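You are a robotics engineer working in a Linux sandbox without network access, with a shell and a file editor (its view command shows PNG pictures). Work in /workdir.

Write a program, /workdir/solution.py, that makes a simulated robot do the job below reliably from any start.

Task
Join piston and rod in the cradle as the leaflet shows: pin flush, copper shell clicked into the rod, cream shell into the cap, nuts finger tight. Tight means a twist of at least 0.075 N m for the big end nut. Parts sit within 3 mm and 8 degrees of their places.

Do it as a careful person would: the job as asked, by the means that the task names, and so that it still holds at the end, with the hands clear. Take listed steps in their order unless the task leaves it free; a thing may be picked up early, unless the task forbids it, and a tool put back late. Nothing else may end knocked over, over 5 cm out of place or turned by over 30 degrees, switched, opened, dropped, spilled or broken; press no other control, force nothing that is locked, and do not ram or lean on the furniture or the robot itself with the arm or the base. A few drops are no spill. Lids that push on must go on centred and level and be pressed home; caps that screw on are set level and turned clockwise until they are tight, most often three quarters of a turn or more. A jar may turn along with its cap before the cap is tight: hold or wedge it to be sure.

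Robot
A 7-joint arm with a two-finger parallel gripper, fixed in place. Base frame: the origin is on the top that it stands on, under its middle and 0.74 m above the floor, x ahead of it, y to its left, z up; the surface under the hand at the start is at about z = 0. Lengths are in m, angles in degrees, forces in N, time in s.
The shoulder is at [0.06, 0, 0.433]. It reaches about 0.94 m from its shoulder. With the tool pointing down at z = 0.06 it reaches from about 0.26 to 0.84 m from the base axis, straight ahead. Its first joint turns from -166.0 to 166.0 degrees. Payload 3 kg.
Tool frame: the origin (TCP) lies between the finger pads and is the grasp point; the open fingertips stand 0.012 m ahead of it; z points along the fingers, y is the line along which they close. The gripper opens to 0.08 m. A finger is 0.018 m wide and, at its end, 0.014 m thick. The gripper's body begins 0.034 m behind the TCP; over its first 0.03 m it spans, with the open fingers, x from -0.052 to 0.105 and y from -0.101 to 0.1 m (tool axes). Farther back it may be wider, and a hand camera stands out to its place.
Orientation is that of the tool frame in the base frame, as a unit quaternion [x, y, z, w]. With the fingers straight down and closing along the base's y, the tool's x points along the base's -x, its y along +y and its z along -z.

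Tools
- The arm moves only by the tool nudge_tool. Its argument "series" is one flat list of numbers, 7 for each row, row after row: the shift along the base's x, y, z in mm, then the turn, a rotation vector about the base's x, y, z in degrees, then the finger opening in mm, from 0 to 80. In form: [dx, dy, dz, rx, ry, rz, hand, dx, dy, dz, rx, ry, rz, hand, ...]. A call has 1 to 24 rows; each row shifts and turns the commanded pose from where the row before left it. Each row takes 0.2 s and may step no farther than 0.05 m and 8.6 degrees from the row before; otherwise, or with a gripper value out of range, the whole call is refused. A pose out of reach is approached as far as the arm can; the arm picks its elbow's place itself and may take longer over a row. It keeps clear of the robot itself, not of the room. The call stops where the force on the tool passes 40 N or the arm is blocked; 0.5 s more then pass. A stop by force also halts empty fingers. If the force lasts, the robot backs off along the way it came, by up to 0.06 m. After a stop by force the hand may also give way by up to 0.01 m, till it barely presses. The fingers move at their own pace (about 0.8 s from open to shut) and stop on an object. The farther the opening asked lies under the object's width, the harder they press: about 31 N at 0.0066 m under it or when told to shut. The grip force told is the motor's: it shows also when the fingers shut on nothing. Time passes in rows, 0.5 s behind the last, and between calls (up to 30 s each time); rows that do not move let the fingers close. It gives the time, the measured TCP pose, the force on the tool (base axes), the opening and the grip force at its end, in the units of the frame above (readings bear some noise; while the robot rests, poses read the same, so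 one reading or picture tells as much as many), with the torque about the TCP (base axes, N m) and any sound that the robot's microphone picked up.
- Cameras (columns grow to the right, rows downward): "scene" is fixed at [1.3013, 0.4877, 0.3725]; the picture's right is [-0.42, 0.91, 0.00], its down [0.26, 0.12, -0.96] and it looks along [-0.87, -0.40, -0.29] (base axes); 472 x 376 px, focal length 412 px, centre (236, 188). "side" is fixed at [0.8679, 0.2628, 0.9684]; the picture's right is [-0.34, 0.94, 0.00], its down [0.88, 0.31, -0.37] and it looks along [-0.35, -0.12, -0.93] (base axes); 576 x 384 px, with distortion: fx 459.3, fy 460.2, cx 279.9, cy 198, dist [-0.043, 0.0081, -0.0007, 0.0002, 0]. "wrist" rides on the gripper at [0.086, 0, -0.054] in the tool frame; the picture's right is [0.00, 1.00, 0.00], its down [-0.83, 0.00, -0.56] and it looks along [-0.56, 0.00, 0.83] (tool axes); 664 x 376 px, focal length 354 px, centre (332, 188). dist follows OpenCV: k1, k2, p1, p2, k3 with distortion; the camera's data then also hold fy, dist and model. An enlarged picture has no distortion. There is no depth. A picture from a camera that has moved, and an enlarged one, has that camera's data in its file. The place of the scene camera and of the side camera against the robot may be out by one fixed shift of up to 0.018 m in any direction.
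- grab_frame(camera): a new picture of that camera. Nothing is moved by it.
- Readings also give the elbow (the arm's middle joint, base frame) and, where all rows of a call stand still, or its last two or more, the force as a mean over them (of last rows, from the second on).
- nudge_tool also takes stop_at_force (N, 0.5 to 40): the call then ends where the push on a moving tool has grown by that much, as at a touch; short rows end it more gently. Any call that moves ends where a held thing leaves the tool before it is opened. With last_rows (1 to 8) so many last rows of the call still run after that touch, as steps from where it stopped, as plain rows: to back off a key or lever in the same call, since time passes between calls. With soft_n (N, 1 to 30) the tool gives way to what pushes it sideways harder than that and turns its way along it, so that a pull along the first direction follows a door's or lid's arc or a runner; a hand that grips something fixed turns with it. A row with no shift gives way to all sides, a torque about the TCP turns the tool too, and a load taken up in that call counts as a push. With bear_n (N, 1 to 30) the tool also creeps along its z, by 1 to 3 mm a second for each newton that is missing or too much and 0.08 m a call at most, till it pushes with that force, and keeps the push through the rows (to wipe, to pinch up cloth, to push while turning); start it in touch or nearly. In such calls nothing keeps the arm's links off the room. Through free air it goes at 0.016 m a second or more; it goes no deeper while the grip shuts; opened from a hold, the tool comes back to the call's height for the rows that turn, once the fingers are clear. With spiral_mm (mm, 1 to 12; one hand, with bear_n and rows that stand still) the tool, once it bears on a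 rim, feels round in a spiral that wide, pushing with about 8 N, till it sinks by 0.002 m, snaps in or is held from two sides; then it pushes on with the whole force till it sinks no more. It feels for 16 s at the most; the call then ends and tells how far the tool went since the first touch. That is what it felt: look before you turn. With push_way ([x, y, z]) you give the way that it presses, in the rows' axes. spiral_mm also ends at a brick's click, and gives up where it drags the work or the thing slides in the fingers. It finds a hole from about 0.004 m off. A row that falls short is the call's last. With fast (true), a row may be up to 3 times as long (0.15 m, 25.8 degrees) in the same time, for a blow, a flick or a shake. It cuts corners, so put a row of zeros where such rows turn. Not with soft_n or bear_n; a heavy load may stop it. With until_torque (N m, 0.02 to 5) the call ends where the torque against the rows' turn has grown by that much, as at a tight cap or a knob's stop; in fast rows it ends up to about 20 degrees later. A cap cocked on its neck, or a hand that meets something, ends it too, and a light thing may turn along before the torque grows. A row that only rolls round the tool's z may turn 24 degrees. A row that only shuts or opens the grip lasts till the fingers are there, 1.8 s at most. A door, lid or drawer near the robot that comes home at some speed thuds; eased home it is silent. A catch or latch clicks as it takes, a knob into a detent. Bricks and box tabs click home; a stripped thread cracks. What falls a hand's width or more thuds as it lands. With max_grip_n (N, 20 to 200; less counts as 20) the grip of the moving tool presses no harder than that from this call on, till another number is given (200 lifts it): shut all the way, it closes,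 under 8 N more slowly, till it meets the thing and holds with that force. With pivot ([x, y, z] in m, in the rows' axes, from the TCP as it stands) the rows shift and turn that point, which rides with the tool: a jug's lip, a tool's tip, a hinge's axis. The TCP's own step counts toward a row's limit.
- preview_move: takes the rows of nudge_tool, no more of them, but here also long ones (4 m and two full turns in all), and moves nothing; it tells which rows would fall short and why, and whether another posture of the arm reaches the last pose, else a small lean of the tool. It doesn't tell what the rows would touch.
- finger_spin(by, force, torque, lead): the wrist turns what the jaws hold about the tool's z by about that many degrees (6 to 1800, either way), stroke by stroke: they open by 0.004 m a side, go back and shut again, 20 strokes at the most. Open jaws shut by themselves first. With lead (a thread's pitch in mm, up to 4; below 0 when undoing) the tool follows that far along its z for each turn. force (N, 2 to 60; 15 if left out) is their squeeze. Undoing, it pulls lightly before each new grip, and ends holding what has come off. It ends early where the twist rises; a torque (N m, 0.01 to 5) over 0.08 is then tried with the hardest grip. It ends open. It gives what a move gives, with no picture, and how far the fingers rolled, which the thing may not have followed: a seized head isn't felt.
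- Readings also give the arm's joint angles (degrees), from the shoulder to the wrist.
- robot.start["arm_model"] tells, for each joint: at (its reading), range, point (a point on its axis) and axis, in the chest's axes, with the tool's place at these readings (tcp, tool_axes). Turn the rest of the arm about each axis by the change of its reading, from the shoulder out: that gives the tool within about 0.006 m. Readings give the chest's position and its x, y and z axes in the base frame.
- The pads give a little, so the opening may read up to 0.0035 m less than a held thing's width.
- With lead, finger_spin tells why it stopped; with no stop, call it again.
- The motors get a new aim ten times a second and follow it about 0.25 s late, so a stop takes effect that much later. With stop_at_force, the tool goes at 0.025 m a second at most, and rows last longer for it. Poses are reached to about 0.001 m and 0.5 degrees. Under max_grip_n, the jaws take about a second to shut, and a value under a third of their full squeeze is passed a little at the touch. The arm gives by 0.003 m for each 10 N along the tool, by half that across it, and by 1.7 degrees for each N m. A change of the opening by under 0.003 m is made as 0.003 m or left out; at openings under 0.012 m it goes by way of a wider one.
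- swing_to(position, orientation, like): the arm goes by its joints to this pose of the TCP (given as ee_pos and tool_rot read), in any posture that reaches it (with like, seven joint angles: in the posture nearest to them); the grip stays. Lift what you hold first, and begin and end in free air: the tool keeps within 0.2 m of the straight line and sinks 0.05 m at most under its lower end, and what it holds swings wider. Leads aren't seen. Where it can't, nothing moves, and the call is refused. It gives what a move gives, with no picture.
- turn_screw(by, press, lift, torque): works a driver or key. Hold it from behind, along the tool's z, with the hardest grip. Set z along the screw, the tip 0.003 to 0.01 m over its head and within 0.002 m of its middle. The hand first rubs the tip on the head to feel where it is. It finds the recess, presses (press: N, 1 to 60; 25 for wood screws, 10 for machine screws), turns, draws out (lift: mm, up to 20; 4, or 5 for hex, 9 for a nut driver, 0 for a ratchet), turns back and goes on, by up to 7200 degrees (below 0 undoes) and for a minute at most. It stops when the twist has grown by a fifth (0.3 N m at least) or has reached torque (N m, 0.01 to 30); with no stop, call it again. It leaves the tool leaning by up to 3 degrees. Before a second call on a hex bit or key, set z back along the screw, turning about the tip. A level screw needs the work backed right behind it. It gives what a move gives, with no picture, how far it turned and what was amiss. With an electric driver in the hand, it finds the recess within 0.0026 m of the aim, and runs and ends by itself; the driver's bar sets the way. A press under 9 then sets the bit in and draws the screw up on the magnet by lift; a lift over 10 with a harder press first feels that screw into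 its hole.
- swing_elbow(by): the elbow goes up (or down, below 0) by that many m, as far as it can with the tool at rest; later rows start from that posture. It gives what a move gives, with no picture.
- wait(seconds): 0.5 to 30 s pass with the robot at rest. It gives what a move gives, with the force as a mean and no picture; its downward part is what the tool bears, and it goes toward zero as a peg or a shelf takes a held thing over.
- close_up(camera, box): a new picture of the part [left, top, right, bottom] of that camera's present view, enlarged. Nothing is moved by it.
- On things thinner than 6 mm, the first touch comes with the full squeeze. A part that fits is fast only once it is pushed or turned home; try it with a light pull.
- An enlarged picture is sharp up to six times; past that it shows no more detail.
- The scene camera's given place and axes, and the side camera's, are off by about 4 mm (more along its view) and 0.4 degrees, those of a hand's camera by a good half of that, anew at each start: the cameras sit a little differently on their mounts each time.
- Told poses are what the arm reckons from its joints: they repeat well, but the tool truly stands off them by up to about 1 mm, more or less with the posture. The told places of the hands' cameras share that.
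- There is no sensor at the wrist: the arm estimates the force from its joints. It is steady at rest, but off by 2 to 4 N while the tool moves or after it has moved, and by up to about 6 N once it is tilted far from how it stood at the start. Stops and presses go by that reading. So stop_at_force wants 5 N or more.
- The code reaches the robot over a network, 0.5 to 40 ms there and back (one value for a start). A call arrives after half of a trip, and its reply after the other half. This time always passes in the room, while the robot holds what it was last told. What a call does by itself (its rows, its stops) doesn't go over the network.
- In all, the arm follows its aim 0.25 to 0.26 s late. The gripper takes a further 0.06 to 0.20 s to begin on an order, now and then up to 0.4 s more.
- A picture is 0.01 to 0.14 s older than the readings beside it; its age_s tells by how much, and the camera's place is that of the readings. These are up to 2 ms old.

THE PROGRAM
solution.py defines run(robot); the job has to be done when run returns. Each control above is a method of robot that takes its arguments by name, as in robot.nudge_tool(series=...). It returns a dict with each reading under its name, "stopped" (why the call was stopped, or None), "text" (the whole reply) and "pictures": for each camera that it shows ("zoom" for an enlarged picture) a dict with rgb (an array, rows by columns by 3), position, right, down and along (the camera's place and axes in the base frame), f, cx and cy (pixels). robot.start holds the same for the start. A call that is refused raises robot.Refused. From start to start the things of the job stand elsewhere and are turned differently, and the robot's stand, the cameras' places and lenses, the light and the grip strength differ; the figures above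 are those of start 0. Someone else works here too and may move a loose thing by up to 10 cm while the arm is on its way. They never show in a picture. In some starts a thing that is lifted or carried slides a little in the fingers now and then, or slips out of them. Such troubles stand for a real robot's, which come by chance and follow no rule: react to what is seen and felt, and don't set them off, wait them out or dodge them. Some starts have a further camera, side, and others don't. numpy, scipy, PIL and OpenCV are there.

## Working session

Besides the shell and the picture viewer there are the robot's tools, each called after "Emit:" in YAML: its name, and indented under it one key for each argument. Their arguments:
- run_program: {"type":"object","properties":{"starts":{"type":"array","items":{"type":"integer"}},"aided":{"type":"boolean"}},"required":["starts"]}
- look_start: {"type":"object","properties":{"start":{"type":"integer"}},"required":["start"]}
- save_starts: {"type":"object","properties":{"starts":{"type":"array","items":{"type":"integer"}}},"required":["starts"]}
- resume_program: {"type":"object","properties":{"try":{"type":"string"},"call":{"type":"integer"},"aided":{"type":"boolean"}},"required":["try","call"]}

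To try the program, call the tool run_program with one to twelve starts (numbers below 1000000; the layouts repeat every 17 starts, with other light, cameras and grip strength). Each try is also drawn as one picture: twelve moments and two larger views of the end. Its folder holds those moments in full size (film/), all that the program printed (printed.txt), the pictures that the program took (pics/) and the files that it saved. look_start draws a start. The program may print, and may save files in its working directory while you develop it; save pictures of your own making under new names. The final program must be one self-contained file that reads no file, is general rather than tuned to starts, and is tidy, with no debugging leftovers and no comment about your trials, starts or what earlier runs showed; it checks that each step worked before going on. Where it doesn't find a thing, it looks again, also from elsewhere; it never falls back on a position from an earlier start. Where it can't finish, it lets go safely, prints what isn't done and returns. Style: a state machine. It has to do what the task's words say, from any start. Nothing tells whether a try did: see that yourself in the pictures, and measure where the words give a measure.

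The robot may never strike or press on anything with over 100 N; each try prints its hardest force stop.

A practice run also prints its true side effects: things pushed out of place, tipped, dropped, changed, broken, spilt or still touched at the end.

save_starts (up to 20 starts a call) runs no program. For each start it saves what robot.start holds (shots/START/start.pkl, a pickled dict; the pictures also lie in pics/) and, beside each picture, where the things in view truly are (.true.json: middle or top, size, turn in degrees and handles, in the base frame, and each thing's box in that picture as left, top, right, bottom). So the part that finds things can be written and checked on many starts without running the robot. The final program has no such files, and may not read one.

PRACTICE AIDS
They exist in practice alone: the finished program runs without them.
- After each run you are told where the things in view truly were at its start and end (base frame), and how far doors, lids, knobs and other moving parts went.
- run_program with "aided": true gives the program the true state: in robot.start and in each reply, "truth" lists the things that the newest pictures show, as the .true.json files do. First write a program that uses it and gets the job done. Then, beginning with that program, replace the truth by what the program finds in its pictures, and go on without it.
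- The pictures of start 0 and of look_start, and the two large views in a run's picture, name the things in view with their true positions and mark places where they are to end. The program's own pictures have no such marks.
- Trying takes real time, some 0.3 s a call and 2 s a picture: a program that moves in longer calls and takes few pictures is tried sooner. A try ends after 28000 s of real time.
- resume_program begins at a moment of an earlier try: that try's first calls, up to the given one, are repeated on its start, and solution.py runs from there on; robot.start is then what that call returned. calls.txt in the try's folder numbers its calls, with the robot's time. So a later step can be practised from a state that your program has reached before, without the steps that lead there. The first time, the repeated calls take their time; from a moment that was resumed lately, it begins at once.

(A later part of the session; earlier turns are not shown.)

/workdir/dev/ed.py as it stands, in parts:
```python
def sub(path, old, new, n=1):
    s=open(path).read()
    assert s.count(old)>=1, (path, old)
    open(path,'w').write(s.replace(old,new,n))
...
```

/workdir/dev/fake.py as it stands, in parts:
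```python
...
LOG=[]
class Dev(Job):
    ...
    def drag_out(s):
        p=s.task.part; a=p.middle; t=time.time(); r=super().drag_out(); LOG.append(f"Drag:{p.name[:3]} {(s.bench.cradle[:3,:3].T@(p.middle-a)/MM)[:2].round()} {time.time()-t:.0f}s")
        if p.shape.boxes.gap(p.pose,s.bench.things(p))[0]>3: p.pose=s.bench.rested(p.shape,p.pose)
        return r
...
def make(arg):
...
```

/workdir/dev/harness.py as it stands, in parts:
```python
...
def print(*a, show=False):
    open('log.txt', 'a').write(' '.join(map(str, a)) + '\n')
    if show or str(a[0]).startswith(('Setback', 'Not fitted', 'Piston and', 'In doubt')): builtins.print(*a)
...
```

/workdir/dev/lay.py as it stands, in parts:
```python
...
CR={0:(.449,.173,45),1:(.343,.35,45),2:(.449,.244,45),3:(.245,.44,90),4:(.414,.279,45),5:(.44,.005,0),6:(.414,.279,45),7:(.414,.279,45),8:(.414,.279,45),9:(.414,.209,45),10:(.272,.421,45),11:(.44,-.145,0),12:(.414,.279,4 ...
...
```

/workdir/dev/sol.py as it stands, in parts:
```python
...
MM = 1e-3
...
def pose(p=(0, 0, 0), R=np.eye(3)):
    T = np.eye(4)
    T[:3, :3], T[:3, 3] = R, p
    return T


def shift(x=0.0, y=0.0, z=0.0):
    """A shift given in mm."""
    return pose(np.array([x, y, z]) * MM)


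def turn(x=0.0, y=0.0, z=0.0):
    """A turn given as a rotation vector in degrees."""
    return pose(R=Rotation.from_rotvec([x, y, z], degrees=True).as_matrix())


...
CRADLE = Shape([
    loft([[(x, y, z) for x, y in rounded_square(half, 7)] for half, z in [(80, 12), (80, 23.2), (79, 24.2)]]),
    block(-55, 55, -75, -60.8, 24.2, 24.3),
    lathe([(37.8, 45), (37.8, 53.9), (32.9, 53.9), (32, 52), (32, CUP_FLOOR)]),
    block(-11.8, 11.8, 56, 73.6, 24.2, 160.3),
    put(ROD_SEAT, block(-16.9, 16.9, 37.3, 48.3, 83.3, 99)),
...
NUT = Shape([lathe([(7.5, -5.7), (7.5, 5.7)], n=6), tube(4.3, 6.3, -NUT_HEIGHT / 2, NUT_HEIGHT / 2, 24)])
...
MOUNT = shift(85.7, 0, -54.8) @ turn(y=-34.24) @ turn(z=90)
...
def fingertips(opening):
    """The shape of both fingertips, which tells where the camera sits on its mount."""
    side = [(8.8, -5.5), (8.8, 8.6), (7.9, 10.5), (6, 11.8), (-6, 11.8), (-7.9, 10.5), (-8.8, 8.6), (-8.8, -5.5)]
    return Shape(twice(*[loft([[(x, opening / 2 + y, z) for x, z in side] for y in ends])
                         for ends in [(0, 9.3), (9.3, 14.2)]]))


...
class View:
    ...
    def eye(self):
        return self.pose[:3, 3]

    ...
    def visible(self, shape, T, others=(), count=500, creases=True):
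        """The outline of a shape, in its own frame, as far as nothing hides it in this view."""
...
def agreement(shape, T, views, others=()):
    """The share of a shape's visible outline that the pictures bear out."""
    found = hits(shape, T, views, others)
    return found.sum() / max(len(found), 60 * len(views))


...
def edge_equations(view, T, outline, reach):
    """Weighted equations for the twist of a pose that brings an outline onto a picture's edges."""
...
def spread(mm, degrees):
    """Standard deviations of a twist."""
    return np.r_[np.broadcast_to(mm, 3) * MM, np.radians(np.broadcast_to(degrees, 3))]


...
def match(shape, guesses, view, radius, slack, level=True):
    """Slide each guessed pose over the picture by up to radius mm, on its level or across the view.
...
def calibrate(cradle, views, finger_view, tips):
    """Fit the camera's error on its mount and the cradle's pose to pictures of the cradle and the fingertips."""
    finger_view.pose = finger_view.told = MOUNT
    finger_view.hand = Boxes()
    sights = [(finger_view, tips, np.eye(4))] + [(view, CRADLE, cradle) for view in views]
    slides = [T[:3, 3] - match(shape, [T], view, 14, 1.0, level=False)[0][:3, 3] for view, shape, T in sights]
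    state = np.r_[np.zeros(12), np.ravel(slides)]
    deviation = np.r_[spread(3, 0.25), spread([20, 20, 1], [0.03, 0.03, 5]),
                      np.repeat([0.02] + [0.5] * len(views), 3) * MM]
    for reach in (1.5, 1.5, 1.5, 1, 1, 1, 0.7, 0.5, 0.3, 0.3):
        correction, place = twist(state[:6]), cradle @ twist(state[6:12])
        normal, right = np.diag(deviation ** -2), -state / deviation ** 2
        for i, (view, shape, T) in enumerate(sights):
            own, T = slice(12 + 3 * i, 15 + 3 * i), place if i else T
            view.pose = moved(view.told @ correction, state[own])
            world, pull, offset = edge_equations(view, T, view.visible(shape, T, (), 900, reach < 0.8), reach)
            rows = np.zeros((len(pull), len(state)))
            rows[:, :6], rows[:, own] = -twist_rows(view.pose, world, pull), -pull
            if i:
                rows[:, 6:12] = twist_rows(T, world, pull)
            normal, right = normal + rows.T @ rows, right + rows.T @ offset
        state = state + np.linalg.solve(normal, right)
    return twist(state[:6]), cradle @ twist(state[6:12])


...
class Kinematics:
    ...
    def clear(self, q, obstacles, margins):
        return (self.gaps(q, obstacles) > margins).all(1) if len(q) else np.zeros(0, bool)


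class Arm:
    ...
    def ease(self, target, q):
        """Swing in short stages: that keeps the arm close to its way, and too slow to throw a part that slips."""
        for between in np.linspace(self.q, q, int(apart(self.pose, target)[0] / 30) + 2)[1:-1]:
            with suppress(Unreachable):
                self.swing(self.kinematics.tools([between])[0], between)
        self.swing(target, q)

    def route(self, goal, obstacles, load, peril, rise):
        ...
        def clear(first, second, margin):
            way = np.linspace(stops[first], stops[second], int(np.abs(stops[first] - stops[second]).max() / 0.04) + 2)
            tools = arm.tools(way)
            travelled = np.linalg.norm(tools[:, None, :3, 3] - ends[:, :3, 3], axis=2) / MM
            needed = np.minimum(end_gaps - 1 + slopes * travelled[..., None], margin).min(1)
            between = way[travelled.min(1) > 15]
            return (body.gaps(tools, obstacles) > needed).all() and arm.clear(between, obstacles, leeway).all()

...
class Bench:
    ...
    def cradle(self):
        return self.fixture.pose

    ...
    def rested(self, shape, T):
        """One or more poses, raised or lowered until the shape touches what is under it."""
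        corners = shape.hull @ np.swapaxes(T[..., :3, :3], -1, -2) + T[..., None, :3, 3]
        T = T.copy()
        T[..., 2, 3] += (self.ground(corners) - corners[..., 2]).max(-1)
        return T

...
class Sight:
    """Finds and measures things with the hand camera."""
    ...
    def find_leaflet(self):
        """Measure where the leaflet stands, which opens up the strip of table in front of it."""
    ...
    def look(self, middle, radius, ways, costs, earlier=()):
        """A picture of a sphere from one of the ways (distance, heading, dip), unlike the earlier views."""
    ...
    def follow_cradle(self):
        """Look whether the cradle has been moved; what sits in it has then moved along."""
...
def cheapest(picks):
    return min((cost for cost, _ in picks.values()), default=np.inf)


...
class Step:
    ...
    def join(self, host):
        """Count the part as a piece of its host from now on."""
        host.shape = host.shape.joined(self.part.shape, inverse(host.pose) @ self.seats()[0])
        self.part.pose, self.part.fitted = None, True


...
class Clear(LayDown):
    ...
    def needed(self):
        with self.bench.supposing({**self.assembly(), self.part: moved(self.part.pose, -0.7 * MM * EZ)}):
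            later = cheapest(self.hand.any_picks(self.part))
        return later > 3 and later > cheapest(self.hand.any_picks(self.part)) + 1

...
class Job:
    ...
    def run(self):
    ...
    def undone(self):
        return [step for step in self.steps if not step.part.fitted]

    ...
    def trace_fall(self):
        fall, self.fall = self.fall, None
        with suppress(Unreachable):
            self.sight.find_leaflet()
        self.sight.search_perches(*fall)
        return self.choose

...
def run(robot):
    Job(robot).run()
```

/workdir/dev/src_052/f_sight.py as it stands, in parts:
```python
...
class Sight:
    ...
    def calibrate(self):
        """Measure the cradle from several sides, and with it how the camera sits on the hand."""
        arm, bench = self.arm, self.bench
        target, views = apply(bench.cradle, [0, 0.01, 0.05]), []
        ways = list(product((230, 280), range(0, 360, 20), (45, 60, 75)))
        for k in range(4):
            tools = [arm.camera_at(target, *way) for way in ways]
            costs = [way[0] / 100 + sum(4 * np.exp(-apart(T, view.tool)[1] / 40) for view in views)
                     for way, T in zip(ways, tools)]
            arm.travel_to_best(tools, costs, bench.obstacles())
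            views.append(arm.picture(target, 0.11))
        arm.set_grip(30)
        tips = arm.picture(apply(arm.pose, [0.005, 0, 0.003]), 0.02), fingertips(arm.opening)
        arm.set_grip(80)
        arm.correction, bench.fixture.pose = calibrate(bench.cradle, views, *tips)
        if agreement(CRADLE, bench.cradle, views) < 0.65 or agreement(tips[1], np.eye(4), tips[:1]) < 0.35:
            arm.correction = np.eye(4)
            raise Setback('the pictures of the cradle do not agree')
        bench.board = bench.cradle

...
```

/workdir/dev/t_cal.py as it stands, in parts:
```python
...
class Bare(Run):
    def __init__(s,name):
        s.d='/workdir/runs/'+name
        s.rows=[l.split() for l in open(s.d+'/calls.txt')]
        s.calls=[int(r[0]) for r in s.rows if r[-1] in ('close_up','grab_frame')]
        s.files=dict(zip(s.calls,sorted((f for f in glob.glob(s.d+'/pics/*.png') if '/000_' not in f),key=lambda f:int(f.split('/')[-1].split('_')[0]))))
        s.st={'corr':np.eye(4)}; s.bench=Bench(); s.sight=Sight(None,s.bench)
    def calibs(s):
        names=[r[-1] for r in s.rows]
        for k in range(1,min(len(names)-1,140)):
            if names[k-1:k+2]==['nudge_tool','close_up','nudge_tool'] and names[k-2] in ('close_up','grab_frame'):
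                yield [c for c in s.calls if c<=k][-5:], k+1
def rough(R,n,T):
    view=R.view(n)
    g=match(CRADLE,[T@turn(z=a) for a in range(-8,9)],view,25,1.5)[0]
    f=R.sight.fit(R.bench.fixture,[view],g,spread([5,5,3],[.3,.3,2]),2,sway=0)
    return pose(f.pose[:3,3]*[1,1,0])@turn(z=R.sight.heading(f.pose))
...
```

View /tmp/m.png

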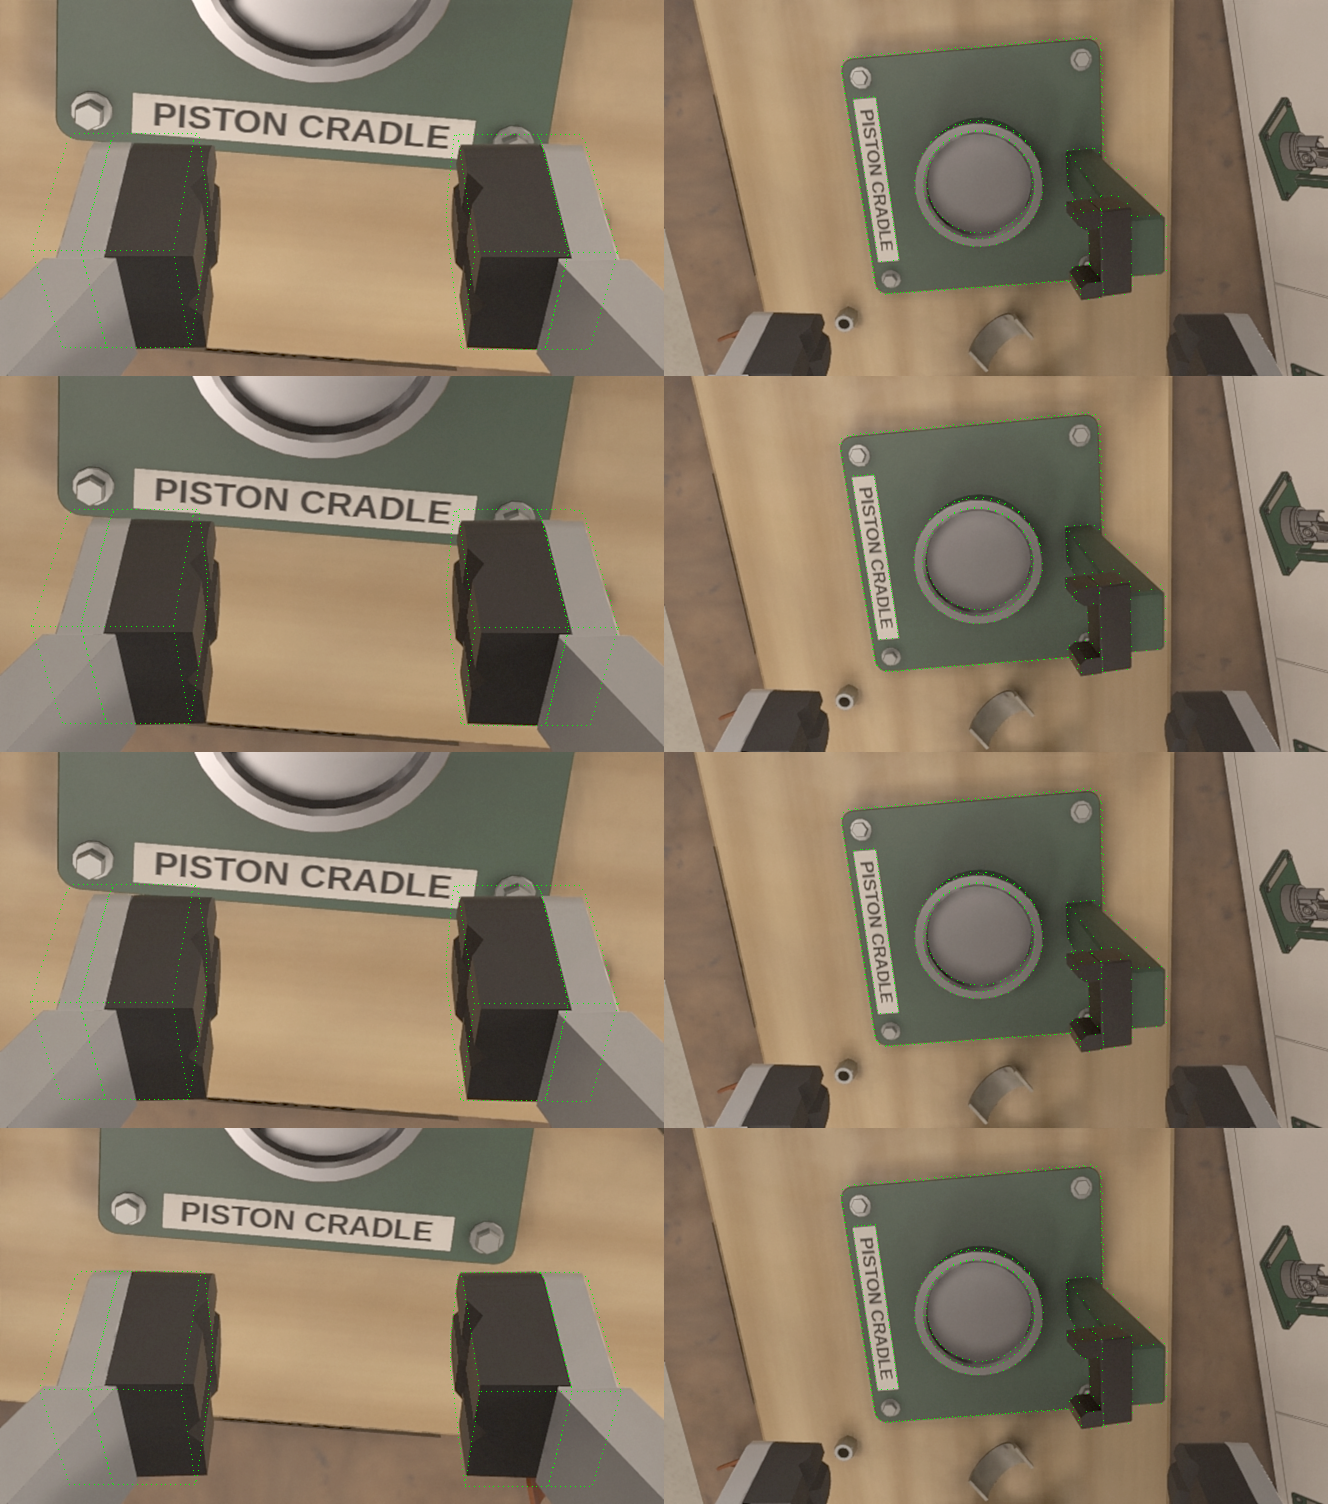

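```bash
cd /workdir/dev && cp sol.py sol_059.py && python - <<'E'
from ed import sub
p='/workdir/src/c_vision.py'
sub(p, '''    sights = [(finger_view, tips, np.eye(4))] + [(view, CRADLE, cradle) for view in views]
    slides = [T[:3, 3] - match(shape, [T], view, 14, 1.0, level=False)[0][:3, 3] for view, shape, T in sights]
    state = np.r_[np.zeros(12), np.ravel(slides)]
    deviation = np.r_[spread(3, 0.25), spread([20, 20, 1], [0.03, 0.03, 5]),
''', '''    sights = [(finger_view, tips, np.eye(4))] + [(view, CRADLE, cradle) for view in views]
    depths = [pose(MOUNT[:3, 2] * k * MM) for k in range(-20, 21)]
    offset = -match(tips, depths, finger_view, 14, 0.5, level=False)[0][:3, 3] @ MOUNT[:3, :3]
    for view in views:
        view.pose = view.told @ pose(offset)
    slides = [(cradle - match(CRADLE, [cradle], view, 14, 1.0, level=False)[0])[:3, 3] for view in views]
    state = np.r_[offset, np.zeros(12), np.ravel(slides)]
    deviation = np.r_[spread([3, 3, 5], 0.25), spread([20, 20, 1], [0.03, 0.03, 5]),
''')
sub(p, '''            world, pull, offset = edge_equations(view, T, view.visible(shape, T, (), 900, reach < 0.8), reach)
            rows = np.zeros((len(pull), len(state)))
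            rows[:, :6], rows[:, own]''', '''            world, pull, offset = edge_equations(view, T, view.visible(shape, T, (), 900, reach < 0.8), reach)
            rows = np.zeros((len(pull), len(state)))
            rows[:, :6], rows[:, own]''')
sub(p, "    offset = -match(tips, depths", "    error = -match(tips, depths")
sub(p, "view.told @ pose(offset)", "view.told @ pose(error)")
sub(p, "np.r_[offset, np.zeros(12)", "np.r_[error, np.zeros(12)")
E
cd .. && ./build.sh && cd dev && python t_cal.py; ls -d ../runs/*/pics | wc -l; for d in ../runs/0[3-5]*/; do n=$(ls $d/pics 2>/dev/null | wc -l); [ $n -gt 30 ] && echo -n "$(basename $d) "; done | wc -w; grep -n "^CR" -A4 lay.py | cut -c1-200; df -h /workdir | tail -1
```

```text
[9, 11, 14, 16, 20] 22 rough [343.89 352.5    0.  ] corr [-0.66 -0.08 -7.32] [ 0.07  0.02 -0.08] cradle [342.71 350.32  -0.07] 44.93 [np.float64(0.92), np.float64(0.91), np.float64(0.86), np.float64(0.94)] 0.69
[34, 36, 39, 41, 45] 47 rough [343.79 352.9    0.  ] corr [-0.63  0.09 -7.09] [ 0.1   0.01 -0.07] cradle [342.76 350.52  -0.26] 44.93 [np.float64(0.91), np.float64(0.9), np.float64(0.88), np.float64(0.95)] 0.68
[59, 61, 64, 66, 70] 72 rough [344.02 352.42   0.  ] corr [-0.65 -0.13 -7.3 ] [ 0.03  0.01 -0.08] cradle [342.81 350.45  -0.11] 44.95 [np.float64(0.92), np.float64(0.91), np.float64(0.87), np.float64(0.94)] 0.69
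[84, 86, 89, 91, 94] 96 rough [343.76 352.28   0.  ] corr [-0.71 -0.19 -7.5 ] [ 0.05  0.04 -0.09] cradle [342.89 350.42   0.02] 44.97 [np.float64(0.93), np.float64(0.88), np.float64(0.88), np.float64(0.96)] 0.68
158
153
2:CR={0:(.449,.173,45),1:(.343,.35,45),2:(.449,.244,45),3:(.245,.44,90),4:(.414,.279,45),5:(.44,.005,0),6:(.414,.279,45),7:(.414,.279,45),8:(.414,.279,45),9:(.414,.209,45),10:(.272,.421,45),11:(.44,-.
3-def things(i):
4-    th={}
5-    for c in ['side','scene','wrist']:
6-        for t in json.load(open(f'/workdir/shots/{i}/pics/000_{c}.true.json'))['things']:
/dev/vda        252G   22G   60G  27% /
```

View /workdir/runs/059_start1036/film.png

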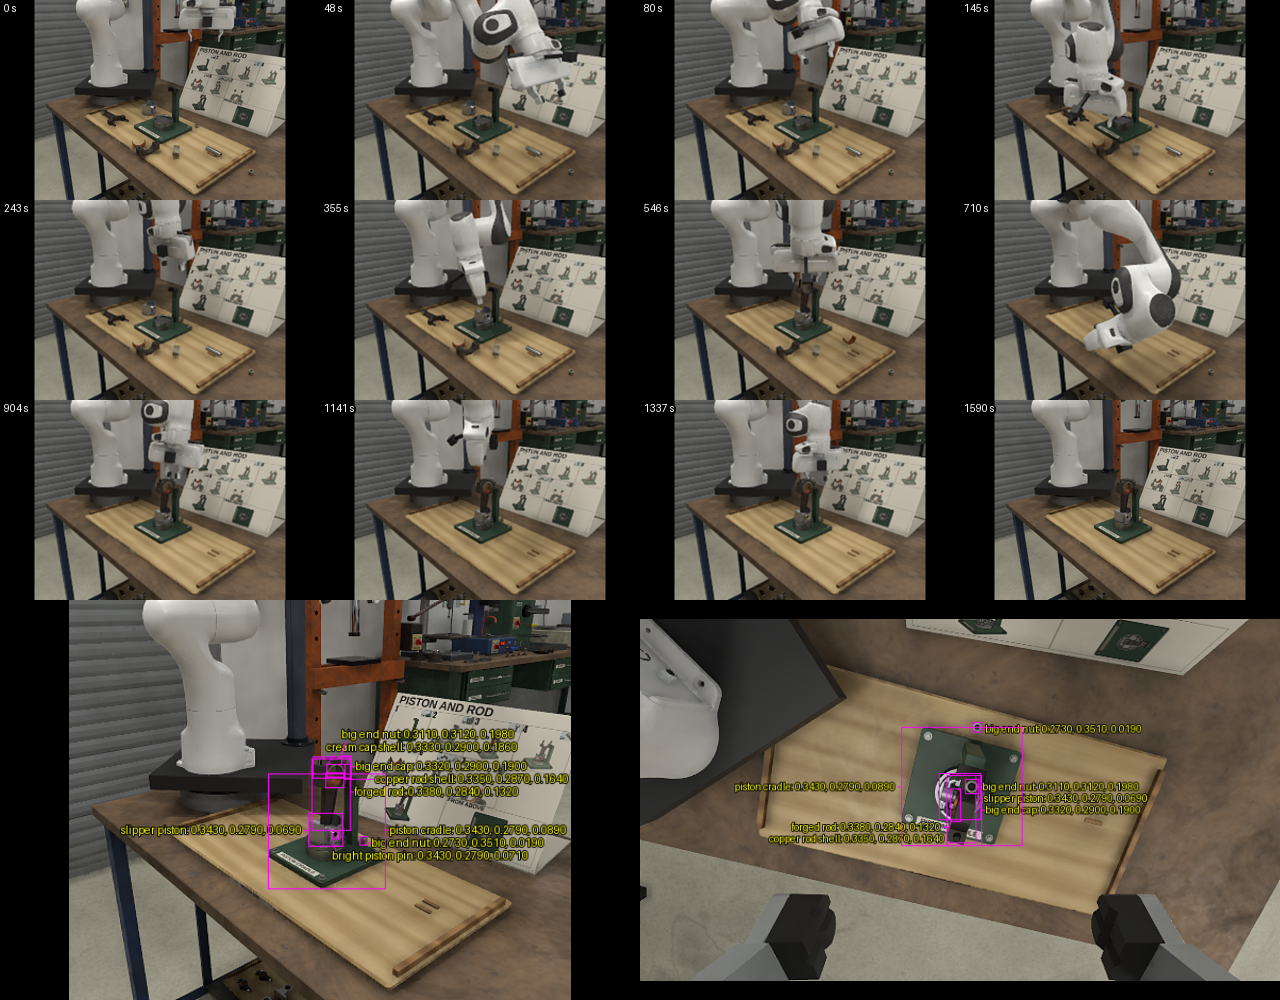

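```bash
cd /workdir/dev; cat > t_cal2.py <<'E'
from t_cal import *
import lay, sol_059, os
for d in sorted(glob.glob('/workdir/runs/0[3-5]*_start*')):
    name=os.path.basename(d); i=int(name.split('start')[1])
    if not os.path.isdir(d+'/pics') or not os.path.exists(d+'/calls.txt'): continue
    try:
        R=Bare(name); x,y,a=lay.CR[i%17]; T0=pose([x,y,0])@turn(z=a)
        ns,fn=next(R.calibs()); T=rough(R,ns[0],T0); out=[]
        for cal in (sol_059.calibrate, calibrate):
            views=[R.view(n) for n in ns[1:]]; fv=R.view(fn,30); tips=fingertips(30)
            corr,C=cal(T,views,fv,tips)
            out+=[*corr[:3,3]/MM, agreement(CRADLE,C,views), agreement(tips,np.eye(4),[fv]), *(C-T0)[:3,3]/MM]
        print(name,*np.round(out,2),flush=True)
    except Exception as e: print(name,'ERR',repr(e)[:60],flush=True)
E
nohup python t_cal2.py > /tmp/cal2.txt 2>&1 &
cat ../src/e_bench.py
```

```text
# ------------------------------------------------------------------------------------- bench

@dataclass(eq=False)
class Grasp:
    tool: np.ndarray            # the tool's pose in the part's frame
    width: float                # mm between the pads
    cost: float
    skew: tuple = (0, 0, 0)     # the turn by which the pads stand off square until they shut

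    @property
    def taking(self):
        return self.tool @ turn(*self.skew)

    @property
    def opening(self):
        slant = np.radians(abs(self.skew[2]))
        return min(self.width / np.cos(slant) + 18 * np.tan(slant) + 10, 80)


def fan(centre, width, depths, cost=0.0, angles=range(0, 360, 4)):
    """Grasps that close along the y of a frame in a part, from all round and with the camera on either side.

    The tool stays back from the frame's origin by one of the depths; the first ones are the best.
    """
    return [Grasp(centre @ turn(y=180 + a) @ shift(z=-back) @ turn(z=roll), width, cost + 0.4 * rank)
            for a in angles for rank, back in enumerate(depths) for roll in (0, 180)]


ALONG_BORE = turn(z=90)
UPRIGHT, UPSIDE_DOWN, ON_FACE, ON_FLANK = np.eye(4), turn(y=180), turn(y=90), turn(x=90)
HALF_TURNS = [np.eye(4), turn(z=180)]


@dataclass(eq=False)
class Part:
    name: str
    shape: Shape
    rests: list             # the ways that it can lie, beginning with the one that it is first wanted in
    twins: list             # turns that leave it looking the same
    grasps: list            # grasps by which it can be fitted
    other_grasps: list      # grasps that only serve to lay it down differently
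    pose: np.ndarray = None
    engaged: bool = False   # whether it has been left in its place, to be driven home or checked
    fitted: bool = False

    @property
    def middle(self):
        return apply(self.pose, self.shape.middle)


def shell(name):
    by_faces = [grasp for a in range(-75, 76, 15) for grasp in
                fan(turn(x=a) @ shift(z=-21.5) @ ALONG_BORE, 19.6, [5, 9, 12], 0.5, range(-60, 61, 10))]
    by_wall = [grasp for a in range(-60, 61, 20) for grasp in
               fan(turn(x=a) @ shift(z=-19.45) @ ON_FLANK, 4.1, [4, 8], 4, (70, 90, 110, 250, 270, 290))]
    return Part(name, SHELL, [UPRIGHT, ON_FACE, UPSIDE_DOWN], HALF_TURNS,
                fan(shift(z=-21.5) @ ALONG_BORE, 19.6, [13.2], angles=[0]),
                by_faces + by_wall + fan(shift(z=-2), 43, [0, 4, 7, 12, 16], angles=range(0, 360, 6)))


def nut(name):
    flats = [turn(z=a) for a in range(0, 180, 60)]
    return Part(name, NUT, [UPRIGHT, ON_FLANK], [turn(y=a) @ turn(z=b) for a in (0, 180) for b in range(0, 360, 60)],
                [grasp for T in flats for grasp in fan(T, 13, [13.5], angles=[0, 180])],
                [grasp for T in flats for grasp in fan(T, 13, [7, 9.5, 12]) + fan(T @ ALONG_BORE, 15, [7, 9.5], 0.5)
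                 + fan(T @ ALONG_BORE, 15, [12], 1.3, [*range(-60, 61, 4), *range(120, 241, 4)])]
                + fan(ON_FLANK, NUT_HEIGHT, [7, 9.5, 12], 0.5, range(0, 360, 10)))


class Bench:
    """What is known about the cradle and the parts."""

    def __init__(self):
        self.fixture = Part('cradle', CRADLE, [], [], [], [])
        self.leaflet = Part('leaflet', SHEET, [], [], [], [])
        self.board = None           # the frame of the board and the table: the cradle's, as it was first found
        self.suspects = Boxes()     # where a part that is being looked for may stand
        self.piston = Part('piston', PISTON, [UPRIGHT, ON_FLANK, UPSIDE_DOWN], HALF_TURNS,
                           fan(shift(z=PIN_HEIGHT) @ ALONG_BORE, 54, [3, 6]),
                           [grasp for a in range(-70, 71, 14) for grasp in
                            fan(shift(z=32) @ turn(z=a), min(62, 69 - abs(a) / 6), [0, 5], 0.5 + abs(a) / 25)])
        self.rod = Part('rod', ROD, [ON_FACE, turn(x=103)], HALF_TURNS,
                        fan(shift(z=60), 25.8, [5]) + fan(shift(z=62) @ ALONG_BORE, 13, [5], 2),
                        fan(shift(z=96), 73, [5], 1) + fan(shift(z=40), 22.5, [5], 1.5)
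                        + fan(shift(z=44) @ ALONG_BORE, 13, [5, 9], 2.5))
        self.pin = Part('pin', PIN, [UPRIGHT, ON_FACE], [turn(z=a) @ turn(x=b) for a in (0, 180) for b in (0, -10, 10)],
                        [grasp for x in (-24, 24) for grasp in fan(shift(x=x), 16, [6, 7.5], angles=range(-44, 45, 4))],
                        [grasp for x in (0, -22, 22) for grasp in fan(shift(x=x), 16, [6, 7.5], abs(x) / 22)]
                        + fan(ALONG_BORE, PIN_LENGTH, [7.5, 10, 12], 1))
        self.copper, self.cream = shell('copper shell'), shell('cream shell')
        self.cap = Part('cap', CAP, [UPSIDE_DOWN, ON_FACE, UPRIGHT], HALF_TURNS,
                        fan(shift(z=9.8), 74.8, [5, 7]),
                        fan(shift(z=22) @ ALONG_BORE, 20, [3, 7], 0.5)
                        + [grasp for y in (-29, 29) for closing, width in [(ALONG_BORE, 20), (ON_FLANK, CAP_HEIGHT)]
                           for grasp in fan(shift(y=y, z=9.8) @ closing, width, [4, 8], 1, range(0, 360, 8))])
        self.nuts = [nut('first nut'), nut('second nut')]
        self.parts = [self.piston, self.rod, self.cap, self.pin, self.copper, self.cream, *self.nuts]   # large first

    @property
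    def cradle(self):
        return self.fixture.pose

    def known(self, *without):
        return [part for part in self.parts if part.pose is not None and part not in without]

    def missing(self):
        return [part for part in self.parts if part.pose is None and not part.fitted]

    @contextmanager
    def supposing(self, places):
        """The bench as it would be with some parts in other places."""
        before = {part: part.pose for part in places}
        for part, place in places.items():
            part.pose = place
        try:
            yield
        finally:
            for part, place in before.items():
                part.pose = place

    def move_cradle(self, place):
        motion = place @ inverse(self.cradle)
        for part in [self.fixture, *(part for part in self.known() if part.engaged or part.fitted)]:
            part.pose = motion @ part.pose

    def supports(self):
        return (TABLE + BOARD).at(self.board)

    def things(self, *without):
        """The boxes of all that is known to stand on the table and the board."""
        leaflet = LEAFLET.at(self.board) if self.leaflet.pose is None else SHEET.boxes.at(self.leaflet.pose)
        furniture = STAND + RAILS.at(self.board) + leaflet + (FIXTURE + BOLTS).at(self.cradle)
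        return sum((part.shape.boxes.at(part.pose) for part in self.known(*without)), furniture)

    def obstacles(self, *without):
        """All that the arm has to keep off, with the room that missing parts might take."""
        unknown = (CLUTTER if self.missing() else CHOCKS).at(self.board) + self.suspects
        return self.supports() + self.things(*without) + unknown

    def scenery(self, *without):
        """The shapes that may hide a part from the camera."""
        return [(part.shape, part.pose) for part in [self.fixture, *self.known()] if part not in without]

    def ground(self, points):
        """The height of the table, the board or the cradle's plate under some points."""
        def within(frame, half):
            return (np.abs(apply(inverse(frame), points)[..., :2]) < np.array(half) * MM).all(-1)

        under = [within(self.cradle, (80, 80)), within(self.board @ shift(y=-20), (310, 150))]
        return self.board[2, 3] + np.select(under, [PLATE_TOP, BOARD_TOP]) * MM

    def peril(self, points):
        """How likely a part that fell from some points would be to go over the table's front edge."""
        _, y, z = np.moveaxis(apply(inverse(self.board), points) / MM, -1, 0)
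        return np.exp(-np.maximum(y - TABLE_FRONT, 0) / (10 + 0.3 * np.abs(z)))

    def rested(self, shape, T):
        """One or more poses, raised or lowered until the shape touches what is under it."""
        corners = shape.hull @ np.swapaxes(T[..., :3, :3], -1, -2) + T[..., None, :3, 3]
        T = T.copy()
        T[..., 2, 3] += (self.ground(corners) - corners[..., 2]).max(-1)
        return T

    def elevation(self, shape, T):
        """How high a shape is over the ground."""
        return max((T - self.rested(shape, T))[2, 3], 0)

    def lying(self, part, spot, anyhow=False):
        """The poses in which a part may lie at a spot: in one of its rests or, if asked for, tilted as well."""
        ups = None if anyhow else [rest[2, :3] for rest in part.rests]
        return self.rested(part.shape, pose(spot) @ attitudes(part.shape, ups))

    def free_spots(self, part, count=6):
        """Roomy places on the board, within easy reach and away from the table's edge, each with its cost."""
        grid = product(range(-260, 261, 20), range(-130, 71, 20))
        spots = np.array([self.board @ shift(x, y, BOARD_TOP) for x, y in grid])
        things, size = self.things(part), part.shape.radius / MM
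        low, high = (Boxes([[-1, 1, -1, 1, z, z + 50]]).gap(spots, things) for z in (1, 100))
        reach = np.hypot(spots[:, 0, 3] - 0.06, spots[:, 1, 3])
        costs = (4 * np.exp((size - low) / 20) + 6 * np.exp(-high / 80) + ((reach - 0.48) / 0.15) ** 2
                 + 2 * np.linalg.norm(spots[:, :3, 3] - part.middle, axis=1) + np.where(low > size + 3, 0, np.inf)
                 + 20 * self.peril(spots[:, :3, 3] + 0.1 * EZ))
        chosen = []
        while len(chosen) < count and np.isfinite(costs.min()):
            chosen.append((costs.min(), spots[costs.argmin(), :3, 3]))
            costs[np.linalg.norm(spots[:, :3, 3] - chosen[-1][1], axis=1) < 0.07] = np.inf
        return chosen

    def perches(self, part, fall, count=12):
        """The poses in which a part that fell from some pose may be caught on top of things, the nearest first."""
        things, found = self.things(part), []
        for x, y in sorted(product(range(-40, 41, 10), repeat=2), key=lambda aside: np.hypot(*aside)):
            way = np.array([shift(x, y, z) @ fall for z in range(15, -int(fall[2, 3] / MM), -3)])
            blocked = part.shape.boxes.gap(way, things) < -1
            for T in way[:-1][blocked[1:] > blocked[:-1]]:
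                if self.elevation(part.shape, T) > 6 * MM and all(apart(T, other)[0] > 19 for other in found):
                    found.append(T)
        return found[:count]

    def buried(self, part):
        """Whether the middle of a part lies deep inside one that is fitted."""
        fitted = sum((other.shape.boxes.at(other.pose) for other in self.known(part) if other.fitted), Boxes())
        return Boxes([0] * 6).gap(pose(part.middle), fitted)[0] < -4

    def settled(self, part):
        """The part's pose without what a picture cannot tell: a round part's roll and a flat one's slight tilt."""
        T, up = part.pose, part.pose[2, :3]
        if part.shape is PIN:
            return T @ turn(x=np.degrees(np.arctan2(-up[1], up[2])))
        if part.shape is SHELL and abs(up[0]) < 0.1:
            rests = [unit(up * [0, 1, 1])]
        else:
            rests = [(rest @ twin)[2, :3] for rest in part.rests for twin in part.twins]
        nearest = min(rests, key=lambda rest: angle(rest, up))
        if angle(nearest, up) > 3:
            return T
        about = pose(part.shape.middle)
        return T @ about @ aligning(nearest, up) @ inverse(about)
```

```bash
cd /workdir/dev && python - <<'E'
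from ed import sub
p='/workdir/src/i_job.py'
sub(p, '''        fall, self.fall = self.fall, None
        with suppress(Unreachable):
            self.sight.find_leaflet()
''', '''        fall, self.fall = self.fall, None
''')
sub(p, '''        with suppress(Unreachable):
            self.sight.follow_cradle()
        return self.choose
''', '''        for look in (self.sight.follow_cradle, self.sight.find_leaflet):
            with suppress(Unreachable):
                look()
        return self.choose
''')
sub('/workdir/src/h_steps.py', "return later > 3 and later > cheapest(", "return later > 3 and later >= cheapest(")
E
cd .. && cat src/*.py > dev/sol.py && cd dev && cat > t_1036.py <<'E'
from fake import *
def go(layout, xy, foot, late=False):
    job=make(str(layout)); b=job.bench; LOG.clear()
    def put(): 
        b.nuts[1].pose=b.rested(NUT,b.cradle@shift(*xy,20)@turn(z=-111))
    def leaf(s): b.leaflet.pose=b.board@shift(63,foot)@turn(z=6)
    Sight.find_leaflet=leaf
    if late:
        ch=job.choose
        def choose():
            if job.undone() and job.undone()[0].part is b.nuts[1] and not job.rounds['put']: job.rounds['put']+=1; put()
            return ch()
        job.choose=choose
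    else: put()
    t=time.time(); job.run(); print(layout,xy,foot,late,'OK' if not job.undone() else 'FAIL',f'{time.time()-t:.0f}s',' | '.join(LOG),flush=True)
go(16,(1,100),231); go(16,(1,100),231,True)
E
timeout 560 python t_1036.py; cat /tmp/cal2.txt | wc -l
```

```text
16 (1, 100) 231 False OK 106s Sea:pis c3.1 | 
  !! Setback: the second nut cannot be got at. | Sta:rod c4.9 | Ins:pin c3.1 | Lay:cop c3.6 | Cli:cop c2.2 | Cli:cre c0.8 | Lay:cap c6.8 | Fit:cap c1.8 | Run:fir c2.8 | Lay:sec c7.3 | Run:sec c2.3
16 (1, 100) 231 True OK 83s Sea:pis c3.1 | Sta:rod c4.9 | Ins:pin c3.1 | Lay:cop c3.7 | Cli:cop c2.3 | Cli:cre c0.8 | Lay:cap c6.8 | Fit:cap c1.8 | Lay:fir c3.7 | Run:fir c2.2 | 
  !! Setback: the second nut cannot be got at. | Lay:sec c7.3 | Run:sec c2.3
103
```

```bash
cd /workdir/dev; while pgrep -f t_cal2.py >/dev/null; do sleep 3; done; python - <<'E'
import numpy as np
np.set_printoptions(precision=2,suppress=True,linewidth=200)
L=[l.split() for l in open('/tmp/cal2.txt')]
print(len(L),[l[0]+l[2][:20] for l in L if l[1]=='ERR'])
L=[l for l in L if l[1]!='ERR']; A=np.array([l[1:] for l in L],float); o,n=A[:,:8],A[:,8:]
print('new corr mean',n[:,:3].mean(0),'sd',n[:,:3].std(0),'min',n[:,:3].min(0),'max',n[:,:3].max(0))
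for k,t in ((3,'cradle'),(4,'tips')): print(t,'old',np.percentile(o[:,k],[0,2,10,50,100]),'new',np.percentile(n[:,k],[0,2,10,50,100]))
print('cradle err old sd',o[:,5:].std(0),'new',n[:,5:].std(0), 'mean', n[:,5:].mean(0))
for l,a,b in zip(L,o,n):
    if np.abs(a[:3]-b[:3]).max()>0.35 or b[4]<0.5 or b[3]<0.75: print(l[0],a,b)
E
```

```text
162 ['032_start515KeyError(8)', '033_start515KeyError(8)', '034_start515KeyError(8)', '038_start0StopIteration()', "053_start1027ValueError('cannot", "054_start1027ValueError('cannot", '056_start1030StopIteration()']
Traceback (most recent call last):
  File "<stdin>", line 5, in <module>
ValueError: setting an array element with a sequence. The requested array has an inhomogeneous shape after 1 dimensions. The detected shape was (155,) + inhomogeneous part.
```

```bash
cd /workdir/dev; python - <<'E'
import numpy as np
np.set_printoptions(precision=2,suppress=True,linewidth=200)
L=[l.split() for l in open('/tmp/cal2.txt')]
print([l[:4] for l in L if l[1]!='ERR' and len(l)!=17][:5])
L=[l for l in L if l[1]!='ERR' and len(l)==17]; A=np.array([l[1:] for l in L],float); o,n=A[:,:8],A[:,8:]; print(len(L))
print('new corr mean',n[:,:3].mean(0),'sd',n[:,:3].std(0),'min',n[:,:3].min(0),'max',n[:,:3].max(0))
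for k,t in ((3,'cradle'),(4,'tips')): print(t,'old',np.percentile(o[:,k],[0,2,10,50,100]),'new',np.percentile(n[:,k],[0,2,10,50,100]))
print('cradle err old sd',o[:,5:].std(0),'new',n[:,5:].std(0), 'mean', n[:,5:].mean(0))
for l,a,b in zip(L,o,n):
    if np.abs(a[:3]-b[:3]).max()>0.35 or b[4]<0.5 or b[3]<0.75: print(l[0],a,b)
E
```

```text
151
new corr mean [-0.16  0.01  0.42] sd [1.31 1.39 2.77] min [-3.7  -4.34 -7.32] max [3.02 2.96 8.3 ]
cradle old [0.65 0.79 0.87 0.9  0.93] new [0.81 0.86 0.88 0.9  0.93]
tips old [0.25 0.56 0.66 0.7  0.81] new [0.64 0.65 0.67 0.7  0.81]
cradle err old sd [0.63 0.57 0.42] new [0.6  0.56 0.42] mean [-0.39  0.22 -0.05]
037_start618 [-1.    2.62  4.22  0.82  0.52 -1.19  1.27  0.3 ] [-0.66  2.96  5.29  0.92  0.7  -0.71  0.85 -0.34]
037_start628 [ 0.03 -0.26  5.78  0.85  0.49  0.99  0.42  0.08] [ 1.03  0.7   7.72  0.9   0.75  0.23  0.41 -0.64]
045_start831 [ 0.58 -1.07  6.59  0.89  0.56 -0.31 -0.34  0.06] [ 1.27 -0.35  8.3   0.81  0.81 -0.14 -0.91 -0.78]
059_start1123 [ 1.32  2.18 -3.54  0.65  0.25  1.11  0.27  0.01] [-0.66 -0.08 -7.32  0.91  0.69 -0.29  0.32 -0.07]
```

```bash
cd /workdir/dev && python - <<'E'
from ed import sub
sub('/workdir/src/f_sight.py', "views) < 0.65 or agreement(tips[1], np.eye(4), tips[:1]) < 0.35:", "views) < 0.7 or agreement(tips[1], np.eye(4), tips[:1]) < 0.45:")
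E
cd ../runs; for s in 059_start1127 059_start1126 059_start1125 059_start1124; do echo $s; python - $s <<'E'
import sys
rows=[l.split() for l in open(sys.argv[1]+'/calls.txt')]
names=[r[3] for r in rows]; t=[float(r[1]) for r in rows]
i=0
while i<len(rows):
    j=i
    while j<len(rows) and names[j]=='nudge_tool': j+=1
    if j-i>=10: print(' ',rows[i][0], rows[j-1][0], j-i, t[i], [round(t[k]-t[k-1],1) for k in range(i,j)])
    i=max(j,i+1)
E
done; grep -h "heard: snap" 05[0-5]*/log.txt | grep -o "F \[[^]]*\]" | awk -F, '{gsub(/\]/,"",$3); print int($3/5)*5}' | sort -n | uniq -c | tr '\n' ';'; grep -l "passed 40\|over 40\|40 N" 0[45]*/log.txt | wc -l; grep -h "40 N" 0[45]*/log.txt | cut -c1-250 | tail -12
```

```text
059_start1127
  452 464 13 640.2 [0.9, 2.3, 1.2, 0.7, 0.9, 1.8, 0.8, 0.7, 0.7, 0.7, 0.7, 1.2, 1.3]
059_start1126
  982 995 14 1286.5 [0.9, 2.3, 1.2, 0.7, 1.1, 2.0, 0.7, 0.7, 0.7, 0.7, 0.7, 0.8, 1.1, 1.3]
059_start1125
  466 478 13 640.7 [0.9, 2.3, 0.9, 0.7, 1.1, 1.9, 0.7, 0.7, 0.8, 0.7, 0.7, 1.1, 1.3]
059_start1124
  483 496 14 681.5 [0.9, 2.4, 0.9, 0.8, 1.1, 2.0, 0.8, 0.7, 0.7, 0.8, 0.7, 0.7, 1.2, 1.3]
     31 0;      1 10;      7 15;     13 20;      9 25;      1 30;4
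 #1017 swing_to   [433.7 254.  221.9] F [0.5, 0.2, 9.4] T [-0.15, 0.25, 0.14] o14.7/0.0 [16, 6, 15, 154, -22, 8, -28] the force on the tool passed its limit at 40 N (the readings are from after the stop); the commanded pose is now the measured one ['
  measure failed the arm was held up: the force on the tool passed its limit at 40 N (the readings are from after the stop); the commanded pose is now the measured one 1017 [-75.82   7.43  46.64]
 #345 swing_to   [ 371.2 -145.1  112.6] F [1.3, -0.1, 0.7] T [-0.04, 0.1, 0.14] o75.0/0.2 [-17, 19, -5, 154, 61, 20, -161] the force on the tool passed its limit at 40 N (the readings are from after the stop); the commanded pose is now the measured o
  measure failed the arm was held up: the force on the tool passed its limit at 40 N (the readings are from after the stop); the commanded pose is now the measured one 345 [-69.97   6.77  49.05]
 #944 swing_to   [587.1 333.6 150.4] F [0.4, 0.6, -3.4] T [-0.18, -0.02, 0.16] o19.8/37.9 [34, 38, -2, 109, -4, 34, -66] the force on the tool passed its limit at 40 N (the readings are from after the stop); the commanded pose is now the measured one
Setback: the arm was held up: the force on the tool passed its limit at 40 N (the readings are from after the stop); the commanded pose is now the measured one.
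 #740 swing_to   [366.2 131.3  96.7] F [0.5, -1.1, 1.7] T [0.16, 0.03, -0.19] o13.1/0.0 [-17, 27, 24, 152, -94, 12, 38] the force on the tool passed its limit at 40 N (the readings are from after the stop); the commanded pose is now the measured one 
  measure failed the arm was held up: the force on the tool passed its limit at 40 N (the readings are from after the stop); the commanded pose is now the measured one 740 [-104.92  -10.35   21.55]
 #754 swing_to   [426.1 135.2  92.7] F [0.2, -3.0, 4.5] T [0.14, 0.0, -0.07] o13.1/0.2 [27, 26, -5, 145, 45, 24, 18] the force on the tool passed its limit at 40 N (the readings are from after the stop); the commanded pose is now the measured one ['s
  measure failed the arm was held up: the force on the tool passed its limit at 40 N (the readings are from after the stop); the commanded pose is now the measured one 754 [-44.84 -37.87  35.13]
 #839 swing_to   [431.1 129.7  89.7] F [2.2, -3.9, 1.4] T [0.27, 0.1, -0.03] o13.1/0.4 [26, 27, -6, 144, 44, 25, 18] the force on the tool passed its limit at 40 N (the readings are from after the stop); the commanded pose is now the measured one ['s
  measure failed the arm was held up: the force on the tool passed its limit at 40 N (the readings are from after the stop); the commanded pose is now the measured one 839 [-45.32 -44.18  32.78]
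```

```bash
cd /workdir/runs; for s in 059_start1127 059_start1126 056_start1033 059_start1125 059_start1124 056_start1031; do echo $s; python - $s <<'E'
import sys
rows=[l.split() for l in open(sys.argv[1]+'/calls.txt')]
names=[r[3] for r in rows]; t=[float(r[1]) for r in rows]
print('  spins',[(k+1,round(t[k]-t[k-1],1)) for k in range(len(rows)) if names[k]=='finger_spin'])
E
done; grep -h "finger_spin" 05[0-5]*/log.txt | sed 's/.*\] o[0-9.]*\/[0-9.]* *//' | cut -c1-60 | sed "s/\['fingers.*//" | sort | uniq -c; awk '{printf "%s%s ", substr($4,1,1)=="s"?"s":substr($4,1,1)=="n"?"n":substr($4,1,1)=="f"?"F":"p", ""}' 059_start1127/calls.txt | tr -d ' ' | fold -w 100
```

```text
059_start1127
  spins [(620, 59.9), (635, 49.4), (639, 6.0), (643, 6.4), (646, 5.2), (650, 6.0), (653, 5.4), (656, 6.0), (659, 5.4), (662, 5.8), (665, 4.8), (669, 6.0), (672, 5.5), (675, 6.4), (679, 5.4), (683, 11.6), (686, 11.8), (727, 62.4), (742, 62.6), (747, 6.1), (750, 5.4), (754, 5.7), (757, 6.1), (760, 12.7), (763, 11.5)]
059_start1126
  spins [(1123, 59.5), (1137, 60.6), (1143, 6.0), (1146, 5.4), (1149, 11.9), (1152, 11.9), (1194, 61.1), (1208, 49.9), (1212, 5.4), (1215, 5.4), (1218, 5.1), (1222, 6.0), (1226, 5.4), (1229, 6.3), (1233, 5.1), (1237, 5.7), (1240, 5.5), (1243, 5.8), (1247, 5.5), (1250, 5.7), (1253, 5.4), (1256, 12.0), (1259, 11.6)]
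056_start1033
  spins [(993, 63.2), (1008, 63.5), (1012, 5.4), (1015, 6.0), (1018, 5.4), (1021, 6.0), (1024, 5.7), (1027, 12.2), (1030, 11.5), (1110, 63.4), (1124, 63.7), (1128, 4.8), (1131, 6.0), (1134, 5.1), (1137, 12.2), (1140, 12.0)]
059_start1125
  spins [(657, 63.8), (671, 54.8), (676, 6.0), (679, 4.8), (682, 6.0), (685, 5.2), (689, 5.7), (692, 5.4), (695, 11.7), (698, 10.9), (782, 63.1), (796, 42.3), (801, 19.5), (805, 4.8), (808, 5.7), (811, 5.4), (814, 12.3), (817, 11.2)]
059_start1124
  spins [(665, 61.4), (679, 50.5), (683, 8.1), (688, 5.8), (691, 5.7), (695, 5.4), (698, 5.8), (701, 5.5), (704, 6.0), (707, 5.4), (710, 11.9), (713, 11.6), (788, 59.2), (803, 59.4), (807, 6.0), (810, 6.1), (813, 5.1), (816, 5.7), (819, 5.4), (822, 6.0), (825, 5.2), (828, 11.7), (831, 14.6), (834, 13.5)]
056_start1031
  spins [(502, 68.1), (516, 59.9), (521, 5.7), (524, 5.5), (527, 14.4), (530, 11.7), (602, 60.6), (616, 49.2), (619, 8.3), (625, 5.4), (628, 5.5), (631, 5.4), (634, 6.1), (637, 5.1), (640, 11.5), (643, 11.2)]
    419 
      1 it turns too hard, or the strokes slip, at about 0.12 N m ['
      1 the grip shut on nothing 
      1 the grip shut on nothing ['heard: thud', 'fingers rolled: 15
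      1 the grip shut on nothing ['heard: thud', 'fingers rolled: 34
      1 the grip shut on nothing ['heard: thud, thud', 'fingers roll
     97 the twist at the wrist rose to the torque asked for ['finger
nsppppspspsspspssspnpnssppppsssppppsppppsppppssppppssppppssspsspsspssspsspsspspspspsspspspspspssspss
spsssspsspsssnpnnnnnnssssssssssssssssspnpnnnnnsspspspsspspsspsssnpnnnnsssssssssssssssssssssssssspnpn
nnpnnnpnnnnnnnsspspspspspspsssnpnnnnnnsssssspnpnnnnsssnnnnnnssspsssspsspspssspsspsssnpnnnnssssssssss
sssssssssssspnnnnnsspsspspspspsspsnpnnnnsssssssssssspnpnnnnnnnnssspspspsspssspssspsspssspsnpnnnnnnss
ssssssspnnnnsspspspssspsspsspssnpnnnnssssssssssspnpnnnnnnnnnnnnnsspsssspspssspspspspssspsssnpnnnnsss
sssssspnnnnsspspspspspsspsssnpnnnnnsssssssssssssssssspnpnnnnssspspsspsspsspssspssnpnnnnsssssssssssss
sspnnpnnnnpnnnnpnnnFnssspsspsssnpnFppnFpnnFpnFpnnFpnFpnFpnFpnFpnFpnnFpnFpnFpnnFpnnFpnFpnsspsspspssps
npnnnnnsssssssssssssspnpnnFnssspsspsssnpnFppnnFpnFpnnFpnFpnFpnFpnsspsspspsssssspsssspsspspsssspsss
```

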